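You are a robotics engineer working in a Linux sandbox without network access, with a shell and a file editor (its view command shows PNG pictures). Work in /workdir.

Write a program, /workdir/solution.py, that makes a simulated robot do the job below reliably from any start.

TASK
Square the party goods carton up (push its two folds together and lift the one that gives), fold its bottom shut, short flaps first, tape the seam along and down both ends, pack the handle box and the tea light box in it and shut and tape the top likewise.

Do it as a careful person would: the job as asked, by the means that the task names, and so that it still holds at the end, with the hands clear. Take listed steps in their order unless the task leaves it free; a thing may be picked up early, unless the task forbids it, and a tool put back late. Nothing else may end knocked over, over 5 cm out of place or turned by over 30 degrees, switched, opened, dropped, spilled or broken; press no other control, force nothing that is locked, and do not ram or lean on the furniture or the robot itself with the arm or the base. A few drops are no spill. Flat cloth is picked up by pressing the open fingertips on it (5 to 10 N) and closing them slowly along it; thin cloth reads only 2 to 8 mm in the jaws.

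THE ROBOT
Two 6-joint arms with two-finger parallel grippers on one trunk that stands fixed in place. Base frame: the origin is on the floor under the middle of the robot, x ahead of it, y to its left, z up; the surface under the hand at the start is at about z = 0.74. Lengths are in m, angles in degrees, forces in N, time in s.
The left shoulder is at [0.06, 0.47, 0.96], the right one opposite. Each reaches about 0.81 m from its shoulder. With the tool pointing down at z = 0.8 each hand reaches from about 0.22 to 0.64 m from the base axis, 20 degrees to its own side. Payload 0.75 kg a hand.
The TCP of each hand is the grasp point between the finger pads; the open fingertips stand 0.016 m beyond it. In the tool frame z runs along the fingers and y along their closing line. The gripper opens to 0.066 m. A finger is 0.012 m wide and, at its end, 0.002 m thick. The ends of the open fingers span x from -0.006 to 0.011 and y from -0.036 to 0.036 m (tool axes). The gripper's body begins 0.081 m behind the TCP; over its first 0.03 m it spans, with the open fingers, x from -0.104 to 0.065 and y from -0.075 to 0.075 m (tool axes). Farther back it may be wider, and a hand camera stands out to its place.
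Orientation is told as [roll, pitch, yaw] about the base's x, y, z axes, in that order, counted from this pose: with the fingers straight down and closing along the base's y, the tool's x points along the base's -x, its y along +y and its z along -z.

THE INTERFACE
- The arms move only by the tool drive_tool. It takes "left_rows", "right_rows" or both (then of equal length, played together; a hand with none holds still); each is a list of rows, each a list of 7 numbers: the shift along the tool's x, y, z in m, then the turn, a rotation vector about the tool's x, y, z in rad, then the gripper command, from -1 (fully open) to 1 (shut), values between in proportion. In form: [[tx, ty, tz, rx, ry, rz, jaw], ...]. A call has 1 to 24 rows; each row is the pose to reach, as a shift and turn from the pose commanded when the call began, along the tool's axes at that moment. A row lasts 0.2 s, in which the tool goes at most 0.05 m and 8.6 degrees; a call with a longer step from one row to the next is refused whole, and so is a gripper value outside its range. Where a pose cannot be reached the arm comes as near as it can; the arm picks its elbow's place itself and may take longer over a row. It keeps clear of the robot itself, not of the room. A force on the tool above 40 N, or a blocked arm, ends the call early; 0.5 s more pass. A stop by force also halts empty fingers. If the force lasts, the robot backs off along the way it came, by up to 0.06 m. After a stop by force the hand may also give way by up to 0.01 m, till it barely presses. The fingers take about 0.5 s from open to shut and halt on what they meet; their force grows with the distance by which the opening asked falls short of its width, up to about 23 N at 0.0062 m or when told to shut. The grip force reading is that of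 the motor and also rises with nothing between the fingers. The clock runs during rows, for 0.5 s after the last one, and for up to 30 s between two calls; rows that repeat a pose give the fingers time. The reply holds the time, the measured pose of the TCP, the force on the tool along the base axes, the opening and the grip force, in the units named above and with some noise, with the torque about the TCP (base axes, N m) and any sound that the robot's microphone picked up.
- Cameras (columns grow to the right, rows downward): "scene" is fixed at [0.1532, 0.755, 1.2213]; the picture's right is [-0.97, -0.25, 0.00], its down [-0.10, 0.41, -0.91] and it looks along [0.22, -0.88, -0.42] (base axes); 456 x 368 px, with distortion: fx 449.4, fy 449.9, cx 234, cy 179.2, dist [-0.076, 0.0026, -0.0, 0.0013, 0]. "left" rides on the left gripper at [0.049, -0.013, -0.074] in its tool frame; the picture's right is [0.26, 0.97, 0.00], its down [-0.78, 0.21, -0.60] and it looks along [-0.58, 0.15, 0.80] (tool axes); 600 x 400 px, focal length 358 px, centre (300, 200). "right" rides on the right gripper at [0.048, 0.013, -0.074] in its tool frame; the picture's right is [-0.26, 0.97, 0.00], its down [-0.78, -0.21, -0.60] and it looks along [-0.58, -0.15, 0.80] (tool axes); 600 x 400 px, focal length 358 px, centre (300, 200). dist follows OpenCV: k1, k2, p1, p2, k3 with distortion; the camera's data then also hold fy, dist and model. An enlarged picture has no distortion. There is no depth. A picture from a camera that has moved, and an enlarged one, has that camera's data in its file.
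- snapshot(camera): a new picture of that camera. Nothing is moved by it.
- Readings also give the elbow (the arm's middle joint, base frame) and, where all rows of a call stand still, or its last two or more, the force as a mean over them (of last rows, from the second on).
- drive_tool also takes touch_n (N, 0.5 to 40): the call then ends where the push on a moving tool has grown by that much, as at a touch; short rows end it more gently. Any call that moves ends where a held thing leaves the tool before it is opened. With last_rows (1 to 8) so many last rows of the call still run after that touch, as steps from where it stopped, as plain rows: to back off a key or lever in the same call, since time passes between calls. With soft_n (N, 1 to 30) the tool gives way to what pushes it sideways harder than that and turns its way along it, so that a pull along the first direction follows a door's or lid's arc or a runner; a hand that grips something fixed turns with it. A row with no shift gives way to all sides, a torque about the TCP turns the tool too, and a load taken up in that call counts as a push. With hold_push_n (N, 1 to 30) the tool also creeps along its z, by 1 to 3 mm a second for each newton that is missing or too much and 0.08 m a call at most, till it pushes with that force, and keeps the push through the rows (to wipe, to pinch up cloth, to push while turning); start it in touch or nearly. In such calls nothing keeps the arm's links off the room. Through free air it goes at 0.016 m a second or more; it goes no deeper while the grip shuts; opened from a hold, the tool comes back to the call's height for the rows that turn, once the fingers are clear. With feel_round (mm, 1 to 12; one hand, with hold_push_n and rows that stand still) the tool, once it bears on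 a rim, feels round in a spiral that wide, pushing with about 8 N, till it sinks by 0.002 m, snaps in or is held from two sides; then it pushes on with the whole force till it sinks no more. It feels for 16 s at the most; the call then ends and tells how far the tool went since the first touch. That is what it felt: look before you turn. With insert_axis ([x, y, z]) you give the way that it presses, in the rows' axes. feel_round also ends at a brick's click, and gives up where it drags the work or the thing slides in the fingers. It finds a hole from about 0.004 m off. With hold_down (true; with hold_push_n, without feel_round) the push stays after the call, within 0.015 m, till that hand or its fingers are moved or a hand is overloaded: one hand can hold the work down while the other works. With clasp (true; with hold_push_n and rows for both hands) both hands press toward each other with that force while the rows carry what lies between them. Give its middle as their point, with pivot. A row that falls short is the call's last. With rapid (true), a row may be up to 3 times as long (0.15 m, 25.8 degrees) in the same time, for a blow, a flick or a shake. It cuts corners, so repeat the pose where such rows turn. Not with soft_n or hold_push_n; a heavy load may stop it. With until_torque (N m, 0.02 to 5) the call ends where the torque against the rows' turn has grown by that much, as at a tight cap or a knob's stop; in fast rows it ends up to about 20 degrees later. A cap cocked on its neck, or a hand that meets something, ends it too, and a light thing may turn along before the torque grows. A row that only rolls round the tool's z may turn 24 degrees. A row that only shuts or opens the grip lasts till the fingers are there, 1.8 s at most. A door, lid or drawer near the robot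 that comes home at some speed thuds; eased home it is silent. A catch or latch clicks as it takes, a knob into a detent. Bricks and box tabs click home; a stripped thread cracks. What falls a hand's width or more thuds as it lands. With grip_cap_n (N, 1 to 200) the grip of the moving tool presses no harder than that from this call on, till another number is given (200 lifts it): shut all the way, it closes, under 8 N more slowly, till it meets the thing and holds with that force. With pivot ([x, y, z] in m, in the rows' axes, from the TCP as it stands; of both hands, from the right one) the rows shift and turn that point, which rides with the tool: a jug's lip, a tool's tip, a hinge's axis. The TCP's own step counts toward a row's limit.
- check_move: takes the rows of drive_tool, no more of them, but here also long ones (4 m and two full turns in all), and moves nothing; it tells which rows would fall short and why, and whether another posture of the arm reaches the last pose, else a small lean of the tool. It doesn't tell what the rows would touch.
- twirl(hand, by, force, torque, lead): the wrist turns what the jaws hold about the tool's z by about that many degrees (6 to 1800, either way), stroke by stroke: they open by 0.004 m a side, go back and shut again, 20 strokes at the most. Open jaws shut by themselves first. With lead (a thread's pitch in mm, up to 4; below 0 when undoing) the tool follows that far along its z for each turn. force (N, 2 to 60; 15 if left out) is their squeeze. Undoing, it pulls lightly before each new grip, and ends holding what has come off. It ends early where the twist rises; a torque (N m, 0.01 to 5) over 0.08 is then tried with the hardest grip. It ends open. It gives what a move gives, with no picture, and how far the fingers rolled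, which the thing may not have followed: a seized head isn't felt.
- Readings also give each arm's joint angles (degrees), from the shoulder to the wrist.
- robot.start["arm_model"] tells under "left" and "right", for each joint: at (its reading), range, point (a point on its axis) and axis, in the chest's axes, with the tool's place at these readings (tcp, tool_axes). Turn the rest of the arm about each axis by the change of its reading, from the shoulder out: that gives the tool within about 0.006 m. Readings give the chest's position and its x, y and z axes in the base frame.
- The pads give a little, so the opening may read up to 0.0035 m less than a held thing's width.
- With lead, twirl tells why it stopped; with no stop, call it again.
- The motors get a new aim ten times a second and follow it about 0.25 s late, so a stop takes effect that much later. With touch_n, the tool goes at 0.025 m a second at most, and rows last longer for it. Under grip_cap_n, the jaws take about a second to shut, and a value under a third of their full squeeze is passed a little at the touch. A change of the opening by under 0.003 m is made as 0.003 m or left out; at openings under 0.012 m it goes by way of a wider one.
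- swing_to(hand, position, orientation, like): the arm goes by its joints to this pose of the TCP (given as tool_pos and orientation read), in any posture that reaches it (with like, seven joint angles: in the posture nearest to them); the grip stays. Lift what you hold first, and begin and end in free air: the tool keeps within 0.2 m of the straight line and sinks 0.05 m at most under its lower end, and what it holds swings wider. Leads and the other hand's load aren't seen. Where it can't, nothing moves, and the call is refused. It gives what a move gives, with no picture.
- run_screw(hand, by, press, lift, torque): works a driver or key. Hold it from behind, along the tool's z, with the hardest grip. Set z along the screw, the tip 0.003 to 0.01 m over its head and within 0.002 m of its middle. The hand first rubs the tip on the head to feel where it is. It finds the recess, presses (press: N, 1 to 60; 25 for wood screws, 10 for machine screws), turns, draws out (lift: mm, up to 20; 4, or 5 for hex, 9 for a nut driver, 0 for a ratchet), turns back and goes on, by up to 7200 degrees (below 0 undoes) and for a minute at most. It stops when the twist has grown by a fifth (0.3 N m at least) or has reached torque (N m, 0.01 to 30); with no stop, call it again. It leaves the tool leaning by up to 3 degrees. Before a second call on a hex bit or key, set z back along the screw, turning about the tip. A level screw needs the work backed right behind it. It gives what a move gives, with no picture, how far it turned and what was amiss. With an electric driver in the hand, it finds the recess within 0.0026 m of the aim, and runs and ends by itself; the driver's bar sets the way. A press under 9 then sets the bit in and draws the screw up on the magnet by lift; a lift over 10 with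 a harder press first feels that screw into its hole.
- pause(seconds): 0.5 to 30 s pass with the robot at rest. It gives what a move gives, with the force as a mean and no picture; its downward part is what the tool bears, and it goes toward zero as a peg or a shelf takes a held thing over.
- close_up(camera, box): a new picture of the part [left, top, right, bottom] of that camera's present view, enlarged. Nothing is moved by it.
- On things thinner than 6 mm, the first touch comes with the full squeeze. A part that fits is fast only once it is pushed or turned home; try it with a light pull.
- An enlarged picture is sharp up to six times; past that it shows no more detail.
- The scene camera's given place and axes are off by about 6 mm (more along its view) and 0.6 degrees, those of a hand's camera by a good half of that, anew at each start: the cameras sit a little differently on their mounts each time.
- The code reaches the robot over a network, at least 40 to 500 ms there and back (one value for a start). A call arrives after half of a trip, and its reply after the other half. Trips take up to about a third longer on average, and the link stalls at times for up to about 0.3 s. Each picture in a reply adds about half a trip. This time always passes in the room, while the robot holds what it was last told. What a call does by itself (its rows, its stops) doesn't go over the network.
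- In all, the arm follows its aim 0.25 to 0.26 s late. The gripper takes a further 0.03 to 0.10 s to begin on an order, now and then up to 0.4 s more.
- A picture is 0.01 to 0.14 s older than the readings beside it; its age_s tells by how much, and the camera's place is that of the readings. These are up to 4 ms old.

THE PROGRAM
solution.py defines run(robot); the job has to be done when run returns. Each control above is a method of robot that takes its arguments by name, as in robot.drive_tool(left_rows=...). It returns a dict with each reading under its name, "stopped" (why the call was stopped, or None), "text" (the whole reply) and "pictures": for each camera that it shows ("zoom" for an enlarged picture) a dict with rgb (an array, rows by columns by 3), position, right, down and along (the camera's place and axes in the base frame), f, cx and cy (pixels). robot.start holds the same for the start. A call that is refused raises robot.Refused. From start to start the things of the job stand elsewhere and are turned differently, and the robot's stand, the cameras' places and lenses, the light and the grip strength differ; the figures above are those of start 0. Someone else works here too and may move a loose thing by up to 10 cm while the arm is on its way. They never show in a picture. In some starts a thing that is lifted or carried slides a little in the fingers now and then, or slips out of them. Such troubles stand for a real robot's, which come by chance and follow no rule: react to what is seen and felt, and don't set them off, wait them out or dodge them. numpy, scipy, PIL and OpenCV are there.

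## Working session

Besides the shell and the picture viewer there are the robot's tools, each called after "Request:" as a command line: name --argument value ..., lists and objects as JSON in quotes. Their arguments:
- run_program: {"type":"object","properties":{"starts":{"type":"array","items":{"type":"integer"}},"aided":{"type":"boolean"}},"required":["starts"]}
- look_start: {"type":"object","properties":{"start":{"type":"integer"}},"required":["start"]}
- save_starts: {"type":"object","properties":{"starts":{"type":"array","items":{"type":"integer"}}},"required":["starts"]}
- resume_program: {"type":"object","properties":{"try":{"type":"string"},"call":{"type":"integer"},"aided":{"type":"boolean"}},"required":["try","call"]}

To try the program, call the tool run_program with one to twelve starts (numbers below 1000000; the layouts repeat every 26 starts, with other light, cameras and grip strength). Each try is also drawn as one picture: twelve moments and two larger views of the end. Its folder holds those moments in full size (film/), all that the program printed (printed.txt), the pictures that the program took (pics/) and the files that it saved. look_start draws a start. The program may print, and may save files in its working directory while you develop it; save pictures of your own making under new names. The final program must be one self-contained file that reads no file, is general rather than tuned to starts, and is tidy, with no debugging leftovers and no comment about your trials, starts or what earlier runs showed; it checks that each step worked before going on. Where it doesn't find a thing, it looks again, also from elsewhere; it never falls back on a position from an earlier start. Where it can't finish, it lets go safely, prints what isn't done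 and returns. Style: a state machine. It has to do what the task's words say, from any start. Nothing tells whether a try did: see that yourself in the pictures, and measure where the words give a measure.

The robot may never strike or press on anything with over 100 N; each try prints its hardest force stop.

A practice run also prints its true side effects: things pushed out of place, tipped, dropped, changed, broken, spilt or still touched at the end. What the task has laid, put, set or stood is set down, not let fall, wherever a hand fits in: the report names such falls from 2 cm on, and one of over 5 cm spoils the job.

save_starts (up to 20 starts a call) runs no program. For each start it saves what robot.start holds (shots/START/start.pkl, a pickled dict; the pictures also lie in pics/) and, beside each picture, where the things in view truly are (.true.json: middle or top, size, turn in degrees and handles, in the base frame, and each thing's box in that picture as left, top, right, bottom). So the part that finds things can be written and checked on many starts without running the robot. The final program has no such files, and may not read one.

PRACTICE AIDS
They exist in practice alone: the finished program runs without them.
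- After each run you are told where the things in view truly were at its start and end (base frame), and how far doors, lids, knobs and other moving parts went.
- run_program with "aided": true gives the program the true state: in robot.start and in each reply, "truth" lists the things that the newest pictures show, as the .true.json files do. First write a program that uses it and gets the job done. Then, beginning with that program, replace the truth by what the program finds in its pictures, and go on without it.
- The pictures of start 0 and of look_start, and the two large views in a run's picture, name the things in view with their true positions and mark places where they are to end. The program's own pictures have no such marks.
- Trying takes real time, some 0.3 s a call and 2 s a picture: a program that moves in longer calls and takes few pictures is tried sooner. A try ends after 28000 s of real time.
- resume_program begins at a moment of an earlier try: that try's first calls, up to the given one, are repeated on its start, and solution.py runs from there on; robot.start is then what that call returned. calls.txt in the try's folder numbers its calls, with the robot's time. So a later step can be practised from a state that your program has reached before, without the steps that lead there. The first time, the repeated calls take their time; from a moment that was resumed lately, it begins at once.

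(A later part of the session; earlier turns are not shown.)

```bash
cd /workdir; ls runs | tail -15; wc -l src/*.py; cat /tmp/be.py; cat /tmp/nw.py
```

```text
167_start230
167_start232
168_start218
169_start235
169_start238
169_start239
169_start240
169_start241
169_start242
169_start245
169_start246
169_start250
169_start254
169_start257
169_start259
   383 src/a_base.py
   621 src/b_eyes.py
   431 src/c_hands.py
   201 src/d_boxes.py
   436 src/e_gun.py
   478 src/f_job.py
   181 src/z_dev.py
    12 src/zz_exp.py
  2743 total
import sys; sys.path.insert(0,'/workdir'); sys.path.insert(0,'/tmp')
from vt import *
from walls import wall_image
ims=[]
for pat in sys.argv[1:]:
  for d in load(pat+'*/look_*bare_ends.pkl'):
    r=Replay(d); res=r.again(); m,V,st,f=r.last[-1]; print(d['file'][:22],d['args'][1],res,r.info()[:40])
    for v,c,sign in zip(V,f.corrections,(1,-1)):
        im=wall_image(v,c,Place(*f.values),d['args'][1],sign)[:120,20:180]; im=np.clip(im/np.percentile(im[30:,20:140],95)*220,0,255)
        im[[20,26,74],:12]=255
        ims.append((im,d['file'][9:12]+' '+d['args'][1][0]+' '+('near' if sign>0 else 'far')))
sheet(ims,8,'a',190)
if len(ims)==2: sheet(r.pics()+ims,2,'a',500)
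import glob,re,sys
def passes(d):
    rows=[]
    for l in open(d+'/tape.txt'):
        m=re.match(r'\[(\d+)\] \((-?\d+) (-?\d+) (-?\d+)\) side (-?\d+) read \((-?\d+) (-?\d+) (-?\d+)\) est \((-?\d+) (-?\d+)\) .*T(-?[\d.]+) w([\d.]+) ?(.*)',l)
        rows.append([float(x) for x in m.groups()[:12]]+[m.group(13).strip()])
    P=[[]]
    for a,b in zip([rows[0]]+rows,rows):
        if b[1]<-140 and a[1]>-60: P.append([])
        P[-1].append(b)
    return P
code=lambda h:''.join(dict(snap='S',rip='r').get(w.strip(),'?') for w in h.split(',') if w.strip())
if __name__=='__main__':
  for run in sys.argv[2:]:
    for d in sorted(glob.glob('/workdir/runs/%s*'%run)):
        for p in passes(d):
            if sys.argv[1]=='near':
                i=next((k for k,r in enumerate(p) if r[3]==57 and r[10]<-0.1),None)
                if i is None: continue
                top=[r[7] for r in p[:i] if r[3]==57]
                j=next((k for k in range(i,len(p)) if p[k][12] or p[k][10]<-1),len(p))
                print(d[-3:],'top z%d |'%top[-1],' '.join('%d/%.1f%s'%(r[7],r[10],code(r[12])) for r in p[j:]))
            else:
                j=next((k for k,r in enumerate(p) if r[3]>=12 and k>2),len(p))
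                print(d[-3:],' '.join('%d/%.1f%s'%(r[7],r[10],code(r[12])) for r in p[2:j+5]))
```

```bash
cd /workdir; python3 /tmp/be.py 169; python3 /tmp/nw.py far 169 | cut -c1-260
```

```text
      marks [88 90 88 84 84 84 85 84 87 87 86 88 87 88 71 25  3] [30 31 31 27 25 26 29 30 32 32 27 28 29 32 36 38 22]
169_start235/look_321_ bottom [] sup 0.90 [109, 129] spr [4.6 4.7 1.1] ro
      marks [65 67 65 63 63 63 58 54 56 55 54 51 50 48 46 40 32] [51 42 29 30 29 27 28 28 29 31 32 33 28 28 33 35 38]
169_start235/look_656_ top [] sup 0.78 [115, 173] spr [4.2 4.4 0.9] ro
      marks [85 88 89 87 84 89 85 86 89 87 92 92 92 93 88 76 35] [40 41 43 43 38 34 32 36 36 26 13  5  1  4  2  3  3]
169_start238/look_367_ bottom ['far'] sup 0.88 [106, 141] spr [4.4 4.8 1. ] ro
      marks [86 88 90 92 88 90 86 91 89 90 87 87 87 92 90 79 32] [37 37 40 40 41 37 34 36 39 36 38 41 44 42 43 36 20]
169_start238/look_522_ bottom [] sup 0.90 [104, 140] spr [4.4 4.8 1. ] ro
      marks [74 75 77 73 69 68 68 69 65 66 65 63 62 63 63 59 59] [26 30 31 35 27 27 29 31 32 36 37 36 39 38 37 38 38]
169_start238/look_897_ top [] sup 0.85 [159, 174] spr [4.2 4.3 0.9] ro
      marks [50 59 74 72 77 75 73 75 75 74 72 70 70 70 68 65 64] [41 32 33 33 34 35 29 28 31 36 38 39 26  8  4  2  2]
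169_start239/look_1003 top ['far'] sup 0.90 [151, 216] spr [4.4 4.3 0.9] ro
      marks [47 56 68 68 72 72 72 72 71 71 70 67 68 66 65 62 61] [40 33 34 33 30 30 29 31 33 32 31 32 30 32 34 36 38]
169_start239/look_1156 top [] sup 0.90 [145, 212] spr [4.5 4.4 0.9] ro
      marks [85 92 91 88 90 90 92 90 88 89 90 91 90 90 91 91 84] [36 36 30 28 28 29 32 33 31 26 26 27 29 34 35 27 12]
169_start239/look_358_ bottom [] sup 0.84 [120, 116] spr [4.2 4.5 0.9] ro
      marks [49 53 64 74 72 74 75 73 72 74 72 71 71 72 72 70 70] [61 31 39 37 38 38 35 33 35 37 41 41 29 11  4  3  1]
169_start239/look_698_ top ['far'] sup 0.90 [144, 214] spr [4.5 4.5 1. ] ro
      marks [48 57 69 71 75 75 74 73 73 71 72 73 72 72 71 72 71] [48 29 32 32 33 33 29 30 30 36 37 35 23  7  3  4  1]
169_start239/look_854_ top ['far'] sup 0.90 [153, 216] spr [4.4 4.4 0.9] ro
      marks [94 95 94 93 92 93 93 93 93 93 93 93 94 93 91 76 19] [18 17 18 19 17 15 15 15 18 17 10  5  2  4  2  5  4]
169_start240/look_519_ bottom ['far'] sup 0.89 [128, 165] spr [4.4 4.6 1. ] ro
      marks [77 81 87 86 86 86 86 87 87 84 86 88 88 86 87 86 86] [16 21 27 28 24 20 22 22 25 28 31 27 25 27 31 36 39]
169_start241/look_352_ bottom [] sup 0.92 [98, 143] spr [4.2 4.7 0.9] rot
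      marks [71 69 70 73 71 71 72 70 71 71 71 70 69 68 68 67 67] [23 24 24 21 21 21 22 22 23 26 26 24 22 25 27 29 34]
169_start241/look_741_ top [] sup 0.91 [156, 208] spr [4.3 4.3 0.9] ro
      marks [84 87 86 87 88 84 84 84 82 82 81 83 83 84 83 77 45] [48 49 45 42 41 42 42 43 43 42 43 38 40 43 41 37 17]
169_start242/look_426_ bottom [] sup 0.89 [114, 146] spr [4.6 5.1 1. ] ro
      marks [73 76 77 73 73 71 69 71 69 63 63 63 62 60 58 55 53] [34 38 41 41 34 33 37 36 41 43 40 40 41 42 41 42 45]
169_start242/look_827_ top [] sup 0.97 [151, 192] spr [4.4 4.7 1. ] ro
      marks [56 66 63 66 68 68 69 70 70 68 67 70 70 70 69 69 68] [23 31 31 28 32 37 34 35 31 29 31 29 29 29 28 34 39]
169_start245/look_1039 top [] sup 0.88 [170, 210] spr [4.1 4.2 0.9] ro
      marks [72 79 83 80 79 77 75 78 75 72 70 70 73 73 73 73 72] [29 33 38 39 37 31 31 36 36 38 37 28 12  5  1  7  6]
169_start245/look_401_ bottom ['far'] sup 0.90 [151, 148] spr [4.3 4.7 1. ] ro
      marks [59 68 72 69 70 72 71 66 63 62 63 62 65 67 64 65 62] [19 17 20 28 25 25 23 25 26 24 27 29 22 10  3  5  1]
169_start245/look_550_ bottom ['far'] sup 0.93 [140, 159] spr [4.6 4.8 1. ] ro
      marks [37 46 53 56 59 59 55 54 54 55 57 59 58 60 61 61 58] [33 27 24 19 17 16 15 14 13 14 14 14 15 15 14 14 12]
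169_start245/look_703_ bottom [] sup 0.92 [138, 123] spr [4.  4.6 0.9] ro
      marks [72 69 71 73 71 72 71 71 72 70 72 73 71 71 70 69 68] [68 32 29 31 29 23 26 26 26 27 30 31 29 30 31 34 35]
169_start246/look_1105 top [] sup 0.94 [161, 203] spr [4.2 4.4 0.9] ro
      marks [85 86 86 84 83 84 85 85 85 87 87 87 87 86 84 60 14] [23 28 35 22  3  1  2  2  1  0  1  2  2  2  2  2  1]
169_start246/look_330_ bottom ['far'] sup 0.78 [132, 138] spr [4.4 4.6 1. ] ro
      marks [83 84 84 83 84 83 85 85 85 86 86 87 86 85 84 70 24] [21 22 25 22 18 18 19 22 26 23  8  2  1  1  1  1  1]
169_start246/look_478_ bottom ['far'] sup 0.78 [109, 132] spr [4.4 4.7 1. ] ro
      marks [85 85 84 85 84 84 86 87 87 89 87 87 88 89 85 65 16] [21 22 26 25 18 16 18 19 21 20  9  2  1  1  1  1  1]
169_start246/look_619_ bottom ['far'] sup 0.76 [106, 136] spr [4.4 4.8 1. ] ro
      marks [85 85 86 84 83 82 85 86 87 87 87 87 87 85 84 70 23] [24 25 26 24 18 19 19 20 22 19  9  3  1  1  1  1  2]
169_start246/look_761_ bottom ['far'] sup 0.78 [105, 136] spr [4.4 4.8 1. ] ro
      marks [93 93 91 90 89 91 89 90 87 89 90 90 92 91 90 88 51] [37 42 40 37 37 32 35 37 37 39 33 33 34 32 33 38 38]
169_start250/look_335_ bottom [] sup 0.90 [121, 145] spr [4.4 4.7 1. ] ro
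      marks [75 71 78 79 77 76 74 73 70 70 69 70 67 65 63 62 61] [41 45 41 40 40 35 34 38 34 36 39 37 31 34 39 45 46]
169_start250/look_782_ top [] sup 0.92 [175, 205] spr [4.2 4.3 0.9] ro
      marks [83 88 89 87 88 90 92 92 93 93 91 95 93 92 93 92 81] [19 18 18 18 17 17 16 17 17 17 17 15 14 15 16 16 16]
169_start254/look_336_ bottom [] sup 0.88 [112, 154] spr [4.6 5.  1.1] ro
      marks [86 89 89 90 88 88 88 88 89 87 86 86 84 83 81 80 77] [15 18 19 20 19 19 20 22 23 24 24 22 23 24 25 29 32]
169_start254/look_675_ top [] sup 0.89 [142, 225] spr [4.3 4.4 0.9] ro
      marks [56 62 62 61 60 61 60 61 61 60 58 58 57 54 52 52 51] [32 36 30 29 26 28 31 30 30 33 30 29 28 30 32 35 37]
169_start257/look_1013 top [] sup 0.93 [153, 202] spr [4.4 4.6 1. ] ro
      marks [85 90 86 88 90 87 85 86 86 85 84 88 90 90 87 79 43] [21 23 23 23 19 17 17 19 20 19  9  3  1  1  1  2  2]
169_start257/look_341_ bottom ['far'] sup 0.81 [70, 127] spr [4.3 4.8 0.9] rot
      marks [88 90 87 88 88 88 90 90 87 88 87 88 87 87 87 78 38] [24 24 23 23 19 19 17 21 23 22 19 17 20 22 28 32 28]
169_start257/look_479_ bottom [] sup 0.84 [74, 133] spr [4.3 4.7 0.9] rot
      marks [50 69 67 69 69 68 66 64 63 61 61 60 58 56 54 52 51] [31 35 31 31 33 35 29 29 29 30 34 38 23  7  4  3  5]
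169_start257/look_866_ top ['far'] sup 0.92 [153, 202] spr [4.3 4.5 0.9] ro
      marks [85 87 84 84 86 86 86 86 84 85 85 85 86 87 86 82 58] [25 25 25 22 23 24 25 27 28 27 24 28 32 33 35 36 18]
169_start259/look_385_ bottom [] sup 0.91 [108, 112] spr [4.6 4.7 1. ] ro
      marks [79 81 82 81 79 77 76 73 73 72 71 69 68 67 65 63 62] [25 29 29 29 33 32 30 30 32 32 34 38 32 33 35 36 41]
169_start259/look_730_ top [] sup 0.93 [139, 189] spr [4.4 4.6 1. ] ro
235 -55/1.0r -53/0.9 -36/0.6 -21/0.5r -21/0.7 -9/0.8r -4/0.9 9/0.7r 13/0.4 15/-0.2r 17/-0.3 12/-0.3r 12/-0.3 12/0.2
235 -56/1.1r -55/0.6 -37/0.7r -22/0.8r -12/0.8 0/0.6r 8/0.1 10/-0.3 10/-0.3 10/-0.1 9/0.4 5/0.7
238 -61/0.7 -58/0.6 -45/0.7 -30/0.6r -15/0.5 -8/0.5r -3/0.6 9/0.3r 15/-0.1r 15/-0.2 15/-0.3r 15/-0.2 13/0.3
238 -69/0.8 -59/1.0r -43/0.6 -32/1.0r -18/0.6r -12/0.8 1/0.8r 11/-0.0 12/-0.4r 12/-0.3 11/-0.2 10/0.3 4/0.5
238 -60/1.5r -51/1.0 -43/0.7r -30/0.8 -17/0.7r -5/0.8r 2/0.2 6/-0.3r 6/-0.4 7/-0.3 7/-0.1 4/0.2 0/0.5
239 -55/1.1r -44/0.9r -37/0.7 -22/0.7r -4/0.7r 3/0.5 6/-0.3r 7/-0.4 8/-0.4 8/-0.4 7/0.3r 4/0.6
239 -54/1.1 -53/0.8 -37/0.5 -36/0.6r -21/0.9r -6/0.5r 2/-0.2r 3/-0.4 4/-0.4 3/-0.4 3/0.3r -1/0.6
239 -49/0.9 -49/0.6 -31/0.8 -17/0.5 -16/0.6 3/0.3 9/-0.1 27/-0.1 -45/-0.1 -49/0.9 -50/0.8 -28/0.5 -28/0.5 -28/0.6 -28/0.6 -13/0.7 4/0.2 10/-0.1 28/-0.1 -45/-0.3 -49/0.9 -49/0.6 -30/0.5 -29/0.6 -16/0.7 3/0.4 10/-0.0 28/-0.1 -45/-0.3 -52/0.9 -45/0.6 -28/0.5 -27/
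239 -47/0.8 -45/0.5 -45/0.6 -28/0.5r -28/0.6 -27/0.7 -7/0.7r 4/-0.3r 7/-0.5 9/-0.5 9/-0.5 4/0.0r 2/0.5
239 -55/1.1r -55/0.5 -54/0.6 -36/0.6r -22/0.7r -2/0.1r 0/-0.4 1/-0.4 1/-0.3 1/0.2r -1/0.5
240 -55/1.0 -50/0.5 -50/0.6 -34/0.7r -21/0.8r -6/0.8r -2/0.9 11/0.2r 13/-0.2 12/-0.4 12/-0.4 12/-0.4 11/0.3r 4/0.6
241 -58/1.0r -53/0.8 -40/0.6r -38/0.7 -25/0.7 -14/0.8r -8/0.9 4/0.7r 12/-0.1r 13/-0.2 14/-0.1 14/-0.2 12/0.6 7/0.7
241 -59/0.8 -60/0.7r -43/0.7 -27/0.6r -16/0.6r -9/0.6 3/0.4 8/-0.0 0/-0.1 3/-0.1 2/-0.1 -11/0.6 -22/0.8
242 -59/0.7 -58/0.8r -41/0.6r -31/1.0 -16/1.0r -10/0.7 8/0.2r 9/0.1 13/-0.2 12/-0.1 12/-0.3 12/-0.1 8/0.3
242 -59/0.9r -60/0.5 -59/0.5 -57/0.8 -41/0.7r -26/0.7r -15/0.8 -2/0.7r -2/0.7 11/0.1r 11/-0.4 11/-0.1r 10/-0.2 10/-0.2 6/0.3
245 -55/0.8 -54/0.7 -36/0.5 -35/0.5 -35/0.6r -35/0.6 -21/0.7 -10/0.7r -4/0.9 7/0.5r 15/0.2 17/-0.2r 19/-0.3 17/-0.3r 17/-0.3 14/0.4
245 -57/0.7 -52/0.6 -37/0.5 -36/0.7r -27/0.8 -12/0.5r -2/0.4 6/0.2r 14/-0.1r 14/-0.3r 15/-0.3 14/-0.1 13/0.3 8/0.6
245 -56/0.9 -53/0.5 -53/0.7 -34/0.8r -22/0.4 -20/0.9 -11/0.9r -4/0.8 8/0.3r 17/0.0 17/-0.2 17/-0.3 16/-0.3 16/0.3 11/0.6
245 -55/0.6 -53/0.4 -52/0.5 -52/0.5 -52/0.5 -35/0.5r -34/0.6 -20/0.7r -5/0.7 1/0.6r 10/0.1r 11/-0.3 10/-0.4 10/-0.3 9/0.3r 3/0.6
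246 -49/0.9 -48/0.7 -29/0.7 -14/0.5 -15/0.6r -2/0.6r 8/-0.1 28/-0.1 -44/-0.2S -48/0.9 -48/0.6 -28/0.7 -14/0.6r -1/0.5r 8/0.0 16/-0.3 13/-0.4 12/-0.4 8/-0.1r 6/0.5
246 -54/0.9 -53/0.7 -32/0.5 -32/0.5 -32/0.6r -18/0.7r -2/0.7r 6/-0.1r 7/-0.3 8/-0.4 8/-0.4 8/0.2r 4/0.5
246 -56/1.0 -51/0.6 -35/0.5 -34/0.6r -20/0.7r -5/0.7r 3/0.7 9/-0.3 10/-0.4 10/-0.3 10/-0.2 10/0.3 5/0.6
246 -50/0.9 -45/0.7 -28/0.5 -28/0.5 -27/0.5 -27/0.7r -13/0.8 5/-0.0r 10/-0.4 11/-0.5 10/-0.3 6/0.0 3/0.5
246 -55/0.9 -67/0.7 -53/0.4 -53/0.6 -51/0.7r -34/0.9r -20/0.9r -5/0.8 5/0.6 9/0.2 11/-0.2r 14/-0.4 12/-0.3r 11/-0.1 10/0.3 5/0.5r
250 -56/0.8 -55/0.5 -51/0.3 -51/0.5 -51/0.5 -34/0.7r -21/0.8r -4/0.7r -2/1.0 9/0.2r 9/-0.4 9/-0.4 8/-0.5 8/-0.3 6/0.3r 0/0.5
250 -55/0.9 -56/0.5 -55/0.5 -54/0.5 -53/0.7r -36/0.7r -22/0.8r -5/0.6r 2/0.2 7/0.0r 11/-0.5 7/-0.4r 6/-0.3 5/0.3r -2/0.6
254 -55/1.0r -51/0.9 -40/0.8r -23/0.8 -11/0.6r -1/0.5r 7/0.2 12/-0.0 12/-0.4 13/-0.3 13/-0.2 13/0.3 10/0.7
254 -54/1.1r -54/0.5 -53/0.6 -36/0.5r -35/0.8 -21/0.7r -10/0.8 3/0.7r 9/-0.0 12/-0.4 12/-0.3 12/-0.0 12/0.4 8/0.6
257 -56/0.9 -54/0.7 -36/0.5 -35/0.6r -21/0.9r -11/0.8 0/0.6r 1/0.9 14/0.1r 15/-0.2 16/-0.3 15/-0.2r 15/-0.4 12/0.3
257 -55/1.0 -50/0.4 -51/0.6r -34/0.6r -20/0.7r -8/1.0 1/0.6r 10/0.1r 11/-0.4 12/-0.3 12/-0.2 11/0.3r 6/0.6
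257 -59/0.9 -57/0.8 -35/0.5 -35/0.9r -19/0.5r -18/0.6 -4/0.5r 3/0.4 5/-0.3r 6/-0.4 6/-0.5 7/-0.3 7/0.2 0/0.5
257 -59/1.0 -59/0.5 -58/0.5 -58/0.6r -40/0.7r -26/0.9 -15/0.8r -2/0.8r 6/0.4 11/0.0 10/-0.3r 11/-0.3 11/-0.1 10/0.4 4/0.6
259 -60/1.0r -58/0.8 -37/1.2r -28/0.8 -17/0.8r -9/0.7 0/0.6r 7/0.3 15/-0.1 14/-0.2r 15/-0.3 15/-0.2 11/0.5
259 -60/1.1r -58/0.6 -41/0.7r -28/0.7 -16/0.8r -4/0.7r 2/0.5 9/0.3 14/-0.2 14/-0.2r 15/-0.2 14/-0.1 9/0.4
```

View /workdir/view/a.png

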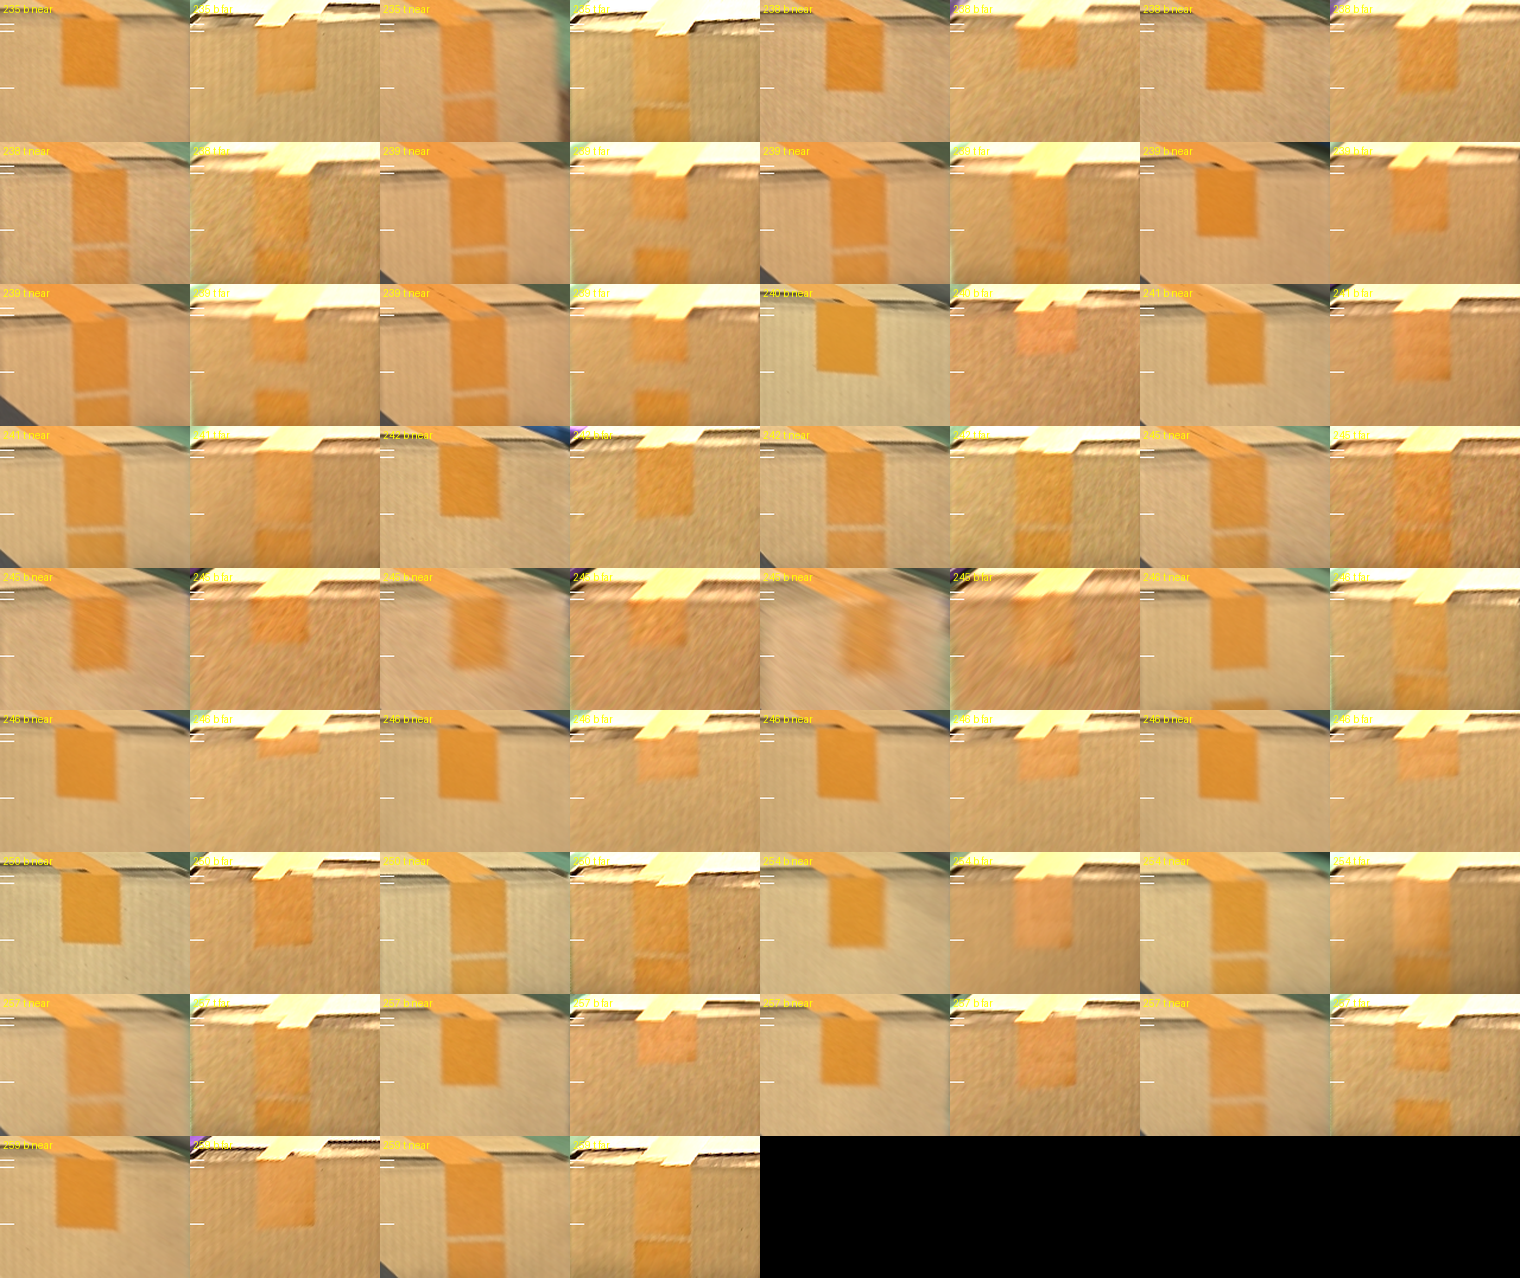

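```bash
cd /workdir; cat src/e_gun.py
```

```text
# ---------------------------------------------------------------------------- handling the tape gun

GUN_NOSE = 0.235
ROLLER_IN_HAND = vec(0.088, 0.036, 0.21)
NEAR_LEAN = 57
LEFT_HAND_AT, LAST_START = -0.041, -0.076
LOOSE_GRIP, LIGHT_GRIP = 5, 10


def hanging(yaw, tilt=10, skew=25):
    """The hand over the middle of the table, with the gun hanging from it as if it had been picked up at yaw."""
    return Pose(vec(0.42, -0.50, 1.08), leaning(yaw - 90, tilt, -90) @ rot_y(-skew), SHUT)


LEAST_YAW, TAPING_YAW = 17, 257
SKEWED = hanging(TAPING_YAW, 20, 32)
RAISED = SKEWED._replace(p=vec(0.39, -0.39, 1.21))
OPEN_TABLE = vec(0.42, -0.52, 0)
NEAREST = 0.235  # The robot's own frame keeps the fingers from coming nearer at the table's height.


def leaning_in(point, axes, rise, jaw):
    """A hand at point, drawn back by rise; far out it leans toward the open table, for its reach and the walls."""
    inward = (OPEN_TABLE - point) * (1, 1, 0)
    tilt = np.interp(np.linalg.norm(inward), (0.15, 0.33), (0, 28))
    axes = turned(math.radians(tilt) * np.cross(UP, unit(inward))) @ axes
    return Pose(point + 0.018 * abs(axes[2, 1]) * UP - rise * axes[:, 2], axes, jaw)


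def in_the_open(home, yaw):
    """A place for the gun where it can turn all the way round."""
    return Place(OPEN_TABLE[0], float(np.clip(home.y, -0.55, -0.47)), yaw)


def holds_gun(arms):
    return 0.018 < arms.width("right") < 0.03


def check_gun(arms):
    if not holds_gun(arms):
        raise Dropped("the tape gun is not in the hand")


class GunWork:
    """The moves that the right hand makes with the tape gun."""

    def __init__(self, arms, eyes):
        self.arms, self.eyes = arms, eyes
        self.lying = None

    @staticmethod
    def on_arc(gun, angle, rise=0.0, jaw=SHUT, roll=180):
        """The hand at the handle of the gun, which is tipped up by angle about its nose.

        The hand is turned if the wrist needs it, and close to the robot's frame it leans away from that.
        """
        handle = gun.point(*GUN_GRIP)
        away = np.interp(handle[0], (0.25, 0.295), (15, 0))
        yaw = max(gun.yaw, azimuth_of(handle - SHOULDER["right"]) + 9 + away / 3)
        tilt = angle / 3 - away * max(0, 1 - angle / 45)
        along = GUN_NOSE * (1 - cosd(angle)) - GUN_GRIP[2] * sind(angle)
        z = GUN_NOSE * sind(angle) + GUN_GRIP[2] * cosd(angle)
        return Pose(Place(*handle[:2], yaw).point(along, 0, TABLE + z + rise), leaning(yaw + 180, tilt, roll), jaw)

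    def upright(self, gun, rise, jaw=OPEN):
        return self.on_arc(gun, 0, rise, jaw)

    @staticmethod
    def sliding_grasp(gun):
        """The way for the hand to take a lying gun's handle close to the roll, if there is one."""
        for roll in (0, 180):
            def grasp(place, rise, jaw=OPEN, roll=roll):
                point = place.point(-0.1, GUN_GRIP[1], TABLE + GUN_GRIP[2])
                return leaning_in(point, leaning(place.yaw + 180, 0, roll), rise, jaw)

            poses = [grasp(gun._replace(yaw=gun.yaw + doubt), rise) for doubt in (-8, 8) for rise in (0, 0.16)]
            if within_reach("right", *poses) and grasp(gun, 0).p[0] > NEAREST:
                return grasp
        return None

    def draw_out(self, gun):
        """Presses on the roll of a gun whose handle is out of reach and draws it toward the open table."""
        arms = self.arms
        start = vec(max(gun.x, NEAREST + 0.012), gun.y, TABLE + 2 * GUN_GRIP[2] + TIP[2])
        way = 0.12 * unit((OPEN_TABLE - start) * (1, 1, 0))

        def finger(share, rise):
            return shifted(leaning_in(start + share * way, leaning(0, 0, 90), 0, SHUT), rise * UP)

        if start[0] - gun.x > 0.045 or not within_reach("right", finger(0, 0.1), finger(0, 0), finger(1, 0.1)):
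            raise Trouble("the tape gun is out of reach")
        arms.swing(right=finger(0, 0.1))
        arms.move(right=finger(0, 0.03))
        for rise in np.arange(0.012, -0.04, -0.004):
            arms.move(right=finger(0, rise), step=0.01)
            if arms.force("right")[2] > 15:
                break
        arms.move(right=[finger(share, rise - 0.003 * share) for share in np.linspace(0, 1, 7)], step=0.012)
        arms.move(right=[finger(1, 0.03), finger(1, 0.1)], step=0.02)

    def hover(self, gun, side, grasp):
        """Looks at the lying gun from just over its handle; returns where it lies and the correction of the aim."""
        arms = self.arms
        arms.swing(right=grasp(gun, 0.16))
        for _ in range(4):
            arms.move(right=grasp(gun, 0.09))
            trim = arms.settle(right=grasp(gun, 0.09))["right"]
            before, gun = gun, self.eyes.gun_below(gun, side)
            if before.distance(gun) < 0.015:
                break
        return gun, trim

    def grip_handle(self, gun, trim, grasp):
        arms = self.arms
        arms.move(right=[shifted(grasp(gun, rise), trim) for rise in (0.05, 0.002)], step=0.015)
        arms.grip("right", SHUT, hold=6, grip_cap_n=LOOSE_GRIP)
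        check_gun(arms)

    def take(self, gun, trim):
        """Lifts the handle, so that the gun swings down in the loose grip, and then the whole gun."""
        arms = self.arms
        self.grip_handle(gun, trim, self.upright)
        self.lying = gun
        arms.move(right=[shifted(self.on_arc(gun, angle, 0.006), trim) for angle in range(5, 51, 5)],
                  step=0.015, hold=0)
        arms.grip("right", SHUT, grip_cap_n=200)
        arms.move(right=shifted(self.on_arc(gun, 60, 0.07), vec(-0.03, 0, 0)), step=0.02, turn=4)
        check_gun(arms)

    def put_back(self, gun, roller=ROLLER_IN_HAND, steep=58, roll=180):
        """Sets the gun's nose on the table and lowers the handle; roller tells how far it hangs out of the hand."""
        arms = self.arms
        slide = np.clip(math.hypot(roller[0], roller[2]) - (GUN_ROLLER - GUN_GRIP)[0], -0.03, 0.03)
        gun = Place(*gun.point(-slide)[:2], gun.yaw)
        arms.move(right=shifted(self.on_arc(gun, steep, 0.07, roll=roll), vec(-0.03, 0, 0)), step=0.025, turn=5)
        check_gun(arms)
        arms.move(right=self.on_arc(gun, steep, roll=roll), step=0.015, hold=0)
        try:
            arms.move(right=[self.on_arc(gun, angle, 0.002 if angle else -0.002, roll=roll)
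                             for angle in np.linspace(steep, 0, 10)[1:]], step=0.015, hold=2, grip_cap_n=LIGHT_GRIP)
        except Trouble:
            if arms.pose("right").p[2] > TABLE + GUN_GRIP[2] + 0.025:
                raise
        self.let_go()

    def let_go(self):
        self.arms.grip("right", OPEN, grip_cap_n=200)
        self.lying, hand = None, self.arms.command["right"]
        self.arms.move(right=drawn_in("right", shifted(hand, -0.14 * hand.R[:, 2])), step=0.025)

    def lay_down(self):
        """Lays a gun that the hand has just lifted where it was taken."""
        lying, self.lying = self.lying, None
        if lying and holds_gun(self.arms):
            self.put_back(lying)

    def slide(self, gun, trim, grasp, goal):
        """Slides the lying gun toward goal by its handle, as far as the wrist allows; it turns in the open."""
        goal = goal._replace(yaw=gun.yaw + wrap(goal.yaw - gun.yaw))
        stops = [gun, *[in_the_open(goal, end.yaw) for end in (gun, goal) if abs(goal.yaw - gun.yaw) > 30], goal]
        path = [shifted(grasp(gun, 0.002, SHUT), trim)]
        for (start, end), share in itertools.product(zip(stops, stops[1:]), np.linspace(0, 1, 13)[1:]):
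            pose = shifted(grasp(start.toward(end, share), 0.002, SHUT), trim / 2)
            if len(path) > 1 and not within_reach("right", path[-1], pose):
                break
            path.append(pose)
        self.grip_handle(gun, trim, grasp)
        self.arms.grip("right", SHUT, grip_cap_n=200)
        self.arms.move(right=path, step=0.012, turn=4)
        self.let_go()

    def tip_over(self, gun):
        """Pushes a gun that stands on its edge at the top of its roll, so that it comes to lie with the hub up."""
        for roll in (90, -90):
            path = [leaning_in(gun.point(0.01, across, TABLE + 0.1), leaning(gun.yaw, 0, roll), rise, OPEN)
                    for across, rise in ((0.085, 0.14), (0.085, 0), (-0.035, 0), (0.02, 0.14))]
            if within_reach("right", *path):
                self.arms.swing(right=path[0])
                self.arms.move(right=path[1:], step=0.012)
                return
        raise Trouble("the tape gun is out of reach")

    def turn_over(self, gun, trim):
        """Lifts a gun that lies with its hub down and lays it down the other way."""
        self.take(gun, trim)
        self.put_back(gun._replace(yaw=gun.yaw % 360 - 180), steep=74, roll=0)

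    def turn(self, start, end):
        """Turns the gun between two yaws while it hangs plumb, so that its weight stays steady in the fingers."""
        yaws = np.linspace(max(start, LEAST_YAW), max(end, LEAST_YAW), 2 + int(abs(end - start) / 20))
        self.arms.move(right=[hanging(yaw) for yaw in yaws], step=0.025, turn=5)

    def carry_out(self, gun):
        """Takes the gun toward the carton and lets it swing plumb under the skewed hand."""
        self.turn(gun.yaw, TAPING_YAW)
        self.arms.move(right=SKEWED, turn=5)
        self.arms.grip("right", SHUT, hold=4, grip_cap_n=LIGHT_GRIP)
        self.arms.grip("right", SHUT, grip_cap_n=200)
        self.arms.move(right=RAISED, step=0.025)

    def carry_back(self, gun):
        """Takes the gun from wherever the hand has it to over the table, turned for being laid down."""
        hand = self.arms.pose("right")
        yaw = min(wrap(azimuth_of(hand.R[:, 1]) - 60) + 150, TAPING_YAW)
        if yaw < 200:
            self.arms.grip("right", SHUT, grip_cap_n=200)
        elif hand.p[1] > SKEWED.p[1] + 0.05:
            self.arms.move(right=RAISED, step=0.025, turn=5)
        self.turn(yaw, gun.yaw)


class Taping:
    """One run of the held gun up the far wall, along the seam and down the near wall.

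    A stage is the roller's aim along the seam, its height over the top, and the lean of the gun toward the near end.
    The tape is heard to rip off its roll as it sticks, some three times on the way over a wall. A rip that comes
    with a snap only begins a new strip, which may lie on tape that is there already.
    """

    def __init__(self, arms, eyes, carton, end, rips):
        self.arms, self.eyes, self.carton, self.end, self.rips = arms, eyes, carton, end, rips
        self.roller, self.trim, self.drift = ROLLER_IN_HAND, np.zeros(3), np.zeros(2)
        self.along = self.first = self.depth = self.wall_at = self.edge_at = self.brink = 0.0
        self.part, self.misses = "far", 0

    def pose(self, along, z, lean):
        """The hand's pose that has the gun hanging in the seam's plane at a stage."""
        skew = math.degrees(math.atan2(self.roller[0], self.roller[2]))
        offset = math.degrees(math.asin(unit(self.roller)[1]))
        aim = self.carton.point(*(vec(along, 0, TOP[self.end] + z) + self.trim))
        for more in range(16):
            axes = leaning(self.carton.yaw, lean + offset + more, -90) @ rot_y(-skew)
            pose = Pose(aim - axes @ self.roller, axes, SHUT)
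            if stretch("right", pose) < 0.596:
                break
        return pose

    def read(self):
        """Where the arm's readings put the roller, in the carton's frame."""
        hand = self.arms.pose("right")
        return self.carton.local(hand.p + hand.R @ self.roller - TOP[self.end] * UP)

    def where(self):
        return self.read()[:2] + self.drift

    def go(self, along, z, lean):
        """Goes to a stage and returns the torque that pries the gun up."""
        self.arms.move(right=self.pose(along, z, lean), step=0.01)
        heard = self.arms.listen()
        self.rips[self.part] += "rip" in heard and not ("snap" in heard and self.rips[self.part] > 0)
        check_gun(self.arms)
        return self.arms.torque("right") @ heading(self.carton.yaw + 90)

    def line_up(self):
        """Brings the roller over the far end of the seam and measures where it is in the hand.

        The wrist's play can take the gun to and fro, so sightings that do not settle are averaged.
        """
        arms, hover, sightings = self.arms, vec(-0.165, 0, 0.032), []
        arms.move(right=self.pose(-0.15, 0.06, 25), step=0.025, turn=5)
        for swing in (0, 12, -12, 0, 24, -24):
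            arms.move(right=self.pose(hover[0], hover[2], 15), step=0.015, hold=2)
            check_gun(arms)
            hand, lag, before = arms.pose("right"), hover + self.trim - self.read(), self.roller
            try:
                sightings.append((self.eyes.roller(self.carton, self.end, self.roller) - hand.p) @ hand.R)
            except Unseen:
                self.roller = rot_y(swing / 4) @ sightings[-1] if sightings else rot_y(swing) @ ROLLER_IN_HAND
                self.trim = 0.01 * UP
                continue
            self.roller, self.trim = sightings[-1], lag * (0.5, 1, 0.5)
            change = hand.R @ (self.roller - before) @ rot_z(self.carton.yaw)
            if np.linalg.norm(change / (0.025, 0.012, 0.018)) < 1:
                self.roller = 0.7 * self.roller + 0.3 * before
                return
            if len(sightings) > 2:
                self.roller = np.mean(sightings[-2:], axis=0)
                return
        raise Trouble("the roller is not found over the seam")

    def watch(self, find):
        """Learns from the left hand's picture how far the roller has drifted from the readings."""
        try:
            seen = find(self.carton, self.end, self.where()[0])
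        except Unseen:
            self.misses += 1
            if self.misses > 2:
                raise
            return
        self.drift, self.misses = self.drift + np.clip(seen - self.where(), (-0.012, -0.03), (0.012, 0.03)), 0
        if abs(self.drift[1]) > 0.05:
            raise Trouble("the gun has slipped in the hand")

    def wall(self, part, roll):
        """Rolls over a wall, and again to either side till the tape was heard to stick there."""
        self.part = part
        for shift in (0, 0.011, -0.011, 0.022, -0.022):
            roll(shift)
            if self.rips[part] >= 3 or (self.rips[part] == 2 and shift < 0):
                break

    def far_wall(self, shift):
        """Rolls up the wall and on till the roller is felt to pass its edge, which tells the top's height.

        Down the wall the gun has to hang plumb, or its plate is in the way. The wrist has play, so the
        roller only presses once the hand aims well into the carton, and then the arm gives sideways.
        """
        wall = -HALF_LENGTH - ROLLER_RADIUS

        def on_wall(carton, end, along):
            return vec(along, self.eyes.roller_ahead(carton, end, wall)[1])

        self.go(wall - 0.03, 0.025, 11)
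        self.go(wall - 0.02, -0.054, 3)
        self.watch(self.eyes.roller_ahead)
        free, self.along = self.trim[1] + shift - self.where()[1], wall + 0.034
        self.trim[1] = free - 0.013
        for z, lean in ((-0.054, -5), (-0.038, -3), (-0.022, 0), (-0.009, 3)):
            for _ in range(4):
                torque = self.go(self.along, z, lean)
                self.watch(on_wall)
                off = self.where()[1] - shift
                self.trim[1] -= np.clip(0.8 * off, -0.012, 0.012)
                self.along = min(self.along + np.clip(0.012 * (0.95 - torque), -0.008, 0.008), wall + 0.08)
                if torque > 0.55 and abs(off) < 0.008:
                    break
        self.wall_at = self.read()[0]
        for z in np.arange(0.001, 0.052, 0.007):
            if self.go(self.along, z, 6 + 200 * z) < 0.1 and self.along - self.read()[0] < 0.012:
                self.trim[1], self.edge_at = free - shift, self.read()[2]
                return
        raise Trouble("the roller does not pass the far wall's edge")

    def over_far_edge(self):
        """Tapes the first of the seam, as far as the left hand leaves room."""
        self.part, self.depth = "top", 0.004
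        self.trim[2] += np.clip(0.6 * (self.edge_at - ROLLER_RADIUS - 0.001), -0.008, 0.008)
        self.first = float(np.clip(self.wall_at + 0.005, -0.115, LAST_START))
        self.go(self.first, ROLLER_RADIUS + 0.008, 12)
        self.watch(self.eyes.roller_ahead)
        self.set_down(self.first)
        self.roll_till(lambda: self.along >= LEFT_HAND_AT, self.eyes.roller_ahead, LEFT_HAND_AT)
        self.drift[0] = -0.022

    def on_top(self):
        lean = float(np.interp(self.along, (-0.08, -0.04, 0.1), (17, 19, NEAR_LEAN)))
        return self.along, np.interp(lean, (19, 40, NEAR_LEAN), (-0.008, -0.024, -0.027)) - self.depth, lean

    def set_down(self, along):
        """Lifts the roller, which does not shift sideways while it presses, and sets it down on the seam."""
        self.along, off = along, self.where()[1]
        lean = self.on_top()[2]
        self.go(along, ROLLER_RADIUS + 0.01, lean)
        self.trim[1] -= off
        self.go(along, ROLLER_RADIUS + 0.008, lean)
        self.go(along + 0.016, ROLLER_RADIUS - 0.008, lean)
        self.along += 0.03

    def roll_till(self, arrived, find=None, limit=0.2):
        """Rolls along the top, with the torque showing a firm press and the roller on the seam."""
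        for _ in range(24):
            self.along = min(self.along, limit)
            stage = self.on_top()
            torque = self.go(*stage)
            self.depth += np.clip(0.012 * (0.6 + 0.006 * stage[2] - torque), -0.006, 0.006)
            self.depth = float(np.clip(self.depth, -0.006, 0.03))
            if find:
                self.watch(find)
            lag, _, lift = self.read() - vec(self.along, 0, stage[1])
            if lag < -0.036 or (torque > 0.45 and lift < 0.008 and self.along < -0.05):
                self.first = min(self.first + 0.012, LAST_START)
                self.set_down(min(max(self.first, self.along - 0.03), limit - 0.03))
            elif abs(self.where()[1]) > 0.01:
                self.set_down(max(self.first, self.along - 0.05))
            else:
                self.trim[1] -= 0.5 * self.where()[1]
                if torque > 0.25 and arrived():
                    return
                self.along += 0.017 * (torque > 0.25)
        raise Trouble("the roller does not get along the seam")

    def roll_to(self, goal, find=None):
        self.along += 0.017
        self.roll_till(lambda: self.where()[0] > goal, find)

    def off_near_edge(self):
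        """Rolls on till the gun drops off the near edge, which draws the tape down the wall.

        The height that is read on the top tells what will be read with the roller 2 cm down the wall.
        """
        self.brink = 0.008 + 0.9 * self.read()[2]
        for _ in range(10):
            self.along += 0.008
            if self.go(*self.on_top()) < -0.1:
                return
        raise Trouble("the roller does not come to the carton's near edge")

    def near_wall(self, shift):
        """Presses the tape on below the edge, gently so that the carton stays, and rolls down the wall and up again."""
        z = self.brink + 0.004
        self.go(self.along, z, NEAR_LEAN)
        self.trim[1] -= self.where()[1] - 0.008 - shift
        for along in self.along - np.arange(0.014, 0.1, 0.007):
            z += np.clip(0.5 * (self.brink - 0.011 - self.read()[2]), -0.005, 0.005)
            self.go(along, z, NEAR_LEAN)
            if self.read()[0] - along > 0.011:
                break
        else:
            raise Trouble("the roller does not meet the near wall")
        wall = self.read()[0]
        for z in z - np.arange(0, 0.06, 0.007):
            self.go(wall - 0.021, z, NEAR_LEAN)
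            if self.read()[2] < self.brink - 0.028 - 0.008 * bool(shift):
                break
        for z in z + np.arange(0.018, 0.12, 0.012):
            self.go(wall - 0.021, z, NEAR_LEAN)
            if self.read()[2] > self.brink + 0.013:
                break
        self.along = wall + 0.03
        self.go(self.along, z, NEAR_LEAN)

    def cut(self):
        """Draws the gun away till the tape breaks on its blade."""
        reachable = (along for along in (0.19, 0.175) if posture("right", self.pose(along, 0.07, 46)) is not None)
        self.go(next(reachable, 0.16), 0.07, 46)
        self.arms.move(right=self.pose(0.05, 0.1, 36), step=0.025, turn=5)

    def withdraw(self):
        """Takes the gun off the carton from wherever it is."""
        hand, (along, _, z) = self.arms.pose("right", SHUT), self.read()
        aside = shifted(hand, (z < 0.01) * math.copysign(0.03, along) * heading(self.carton.yaw))
        path = [drawn_in("right", pose) for pose in (aside, shifted(aside, max(0, 0.07 - z) * UP))]
        path = [pose for pose in path if posture("right", pose) is not None]
        self.arms.move(right=path + [RAISED], step=0.015, turn=5)
```

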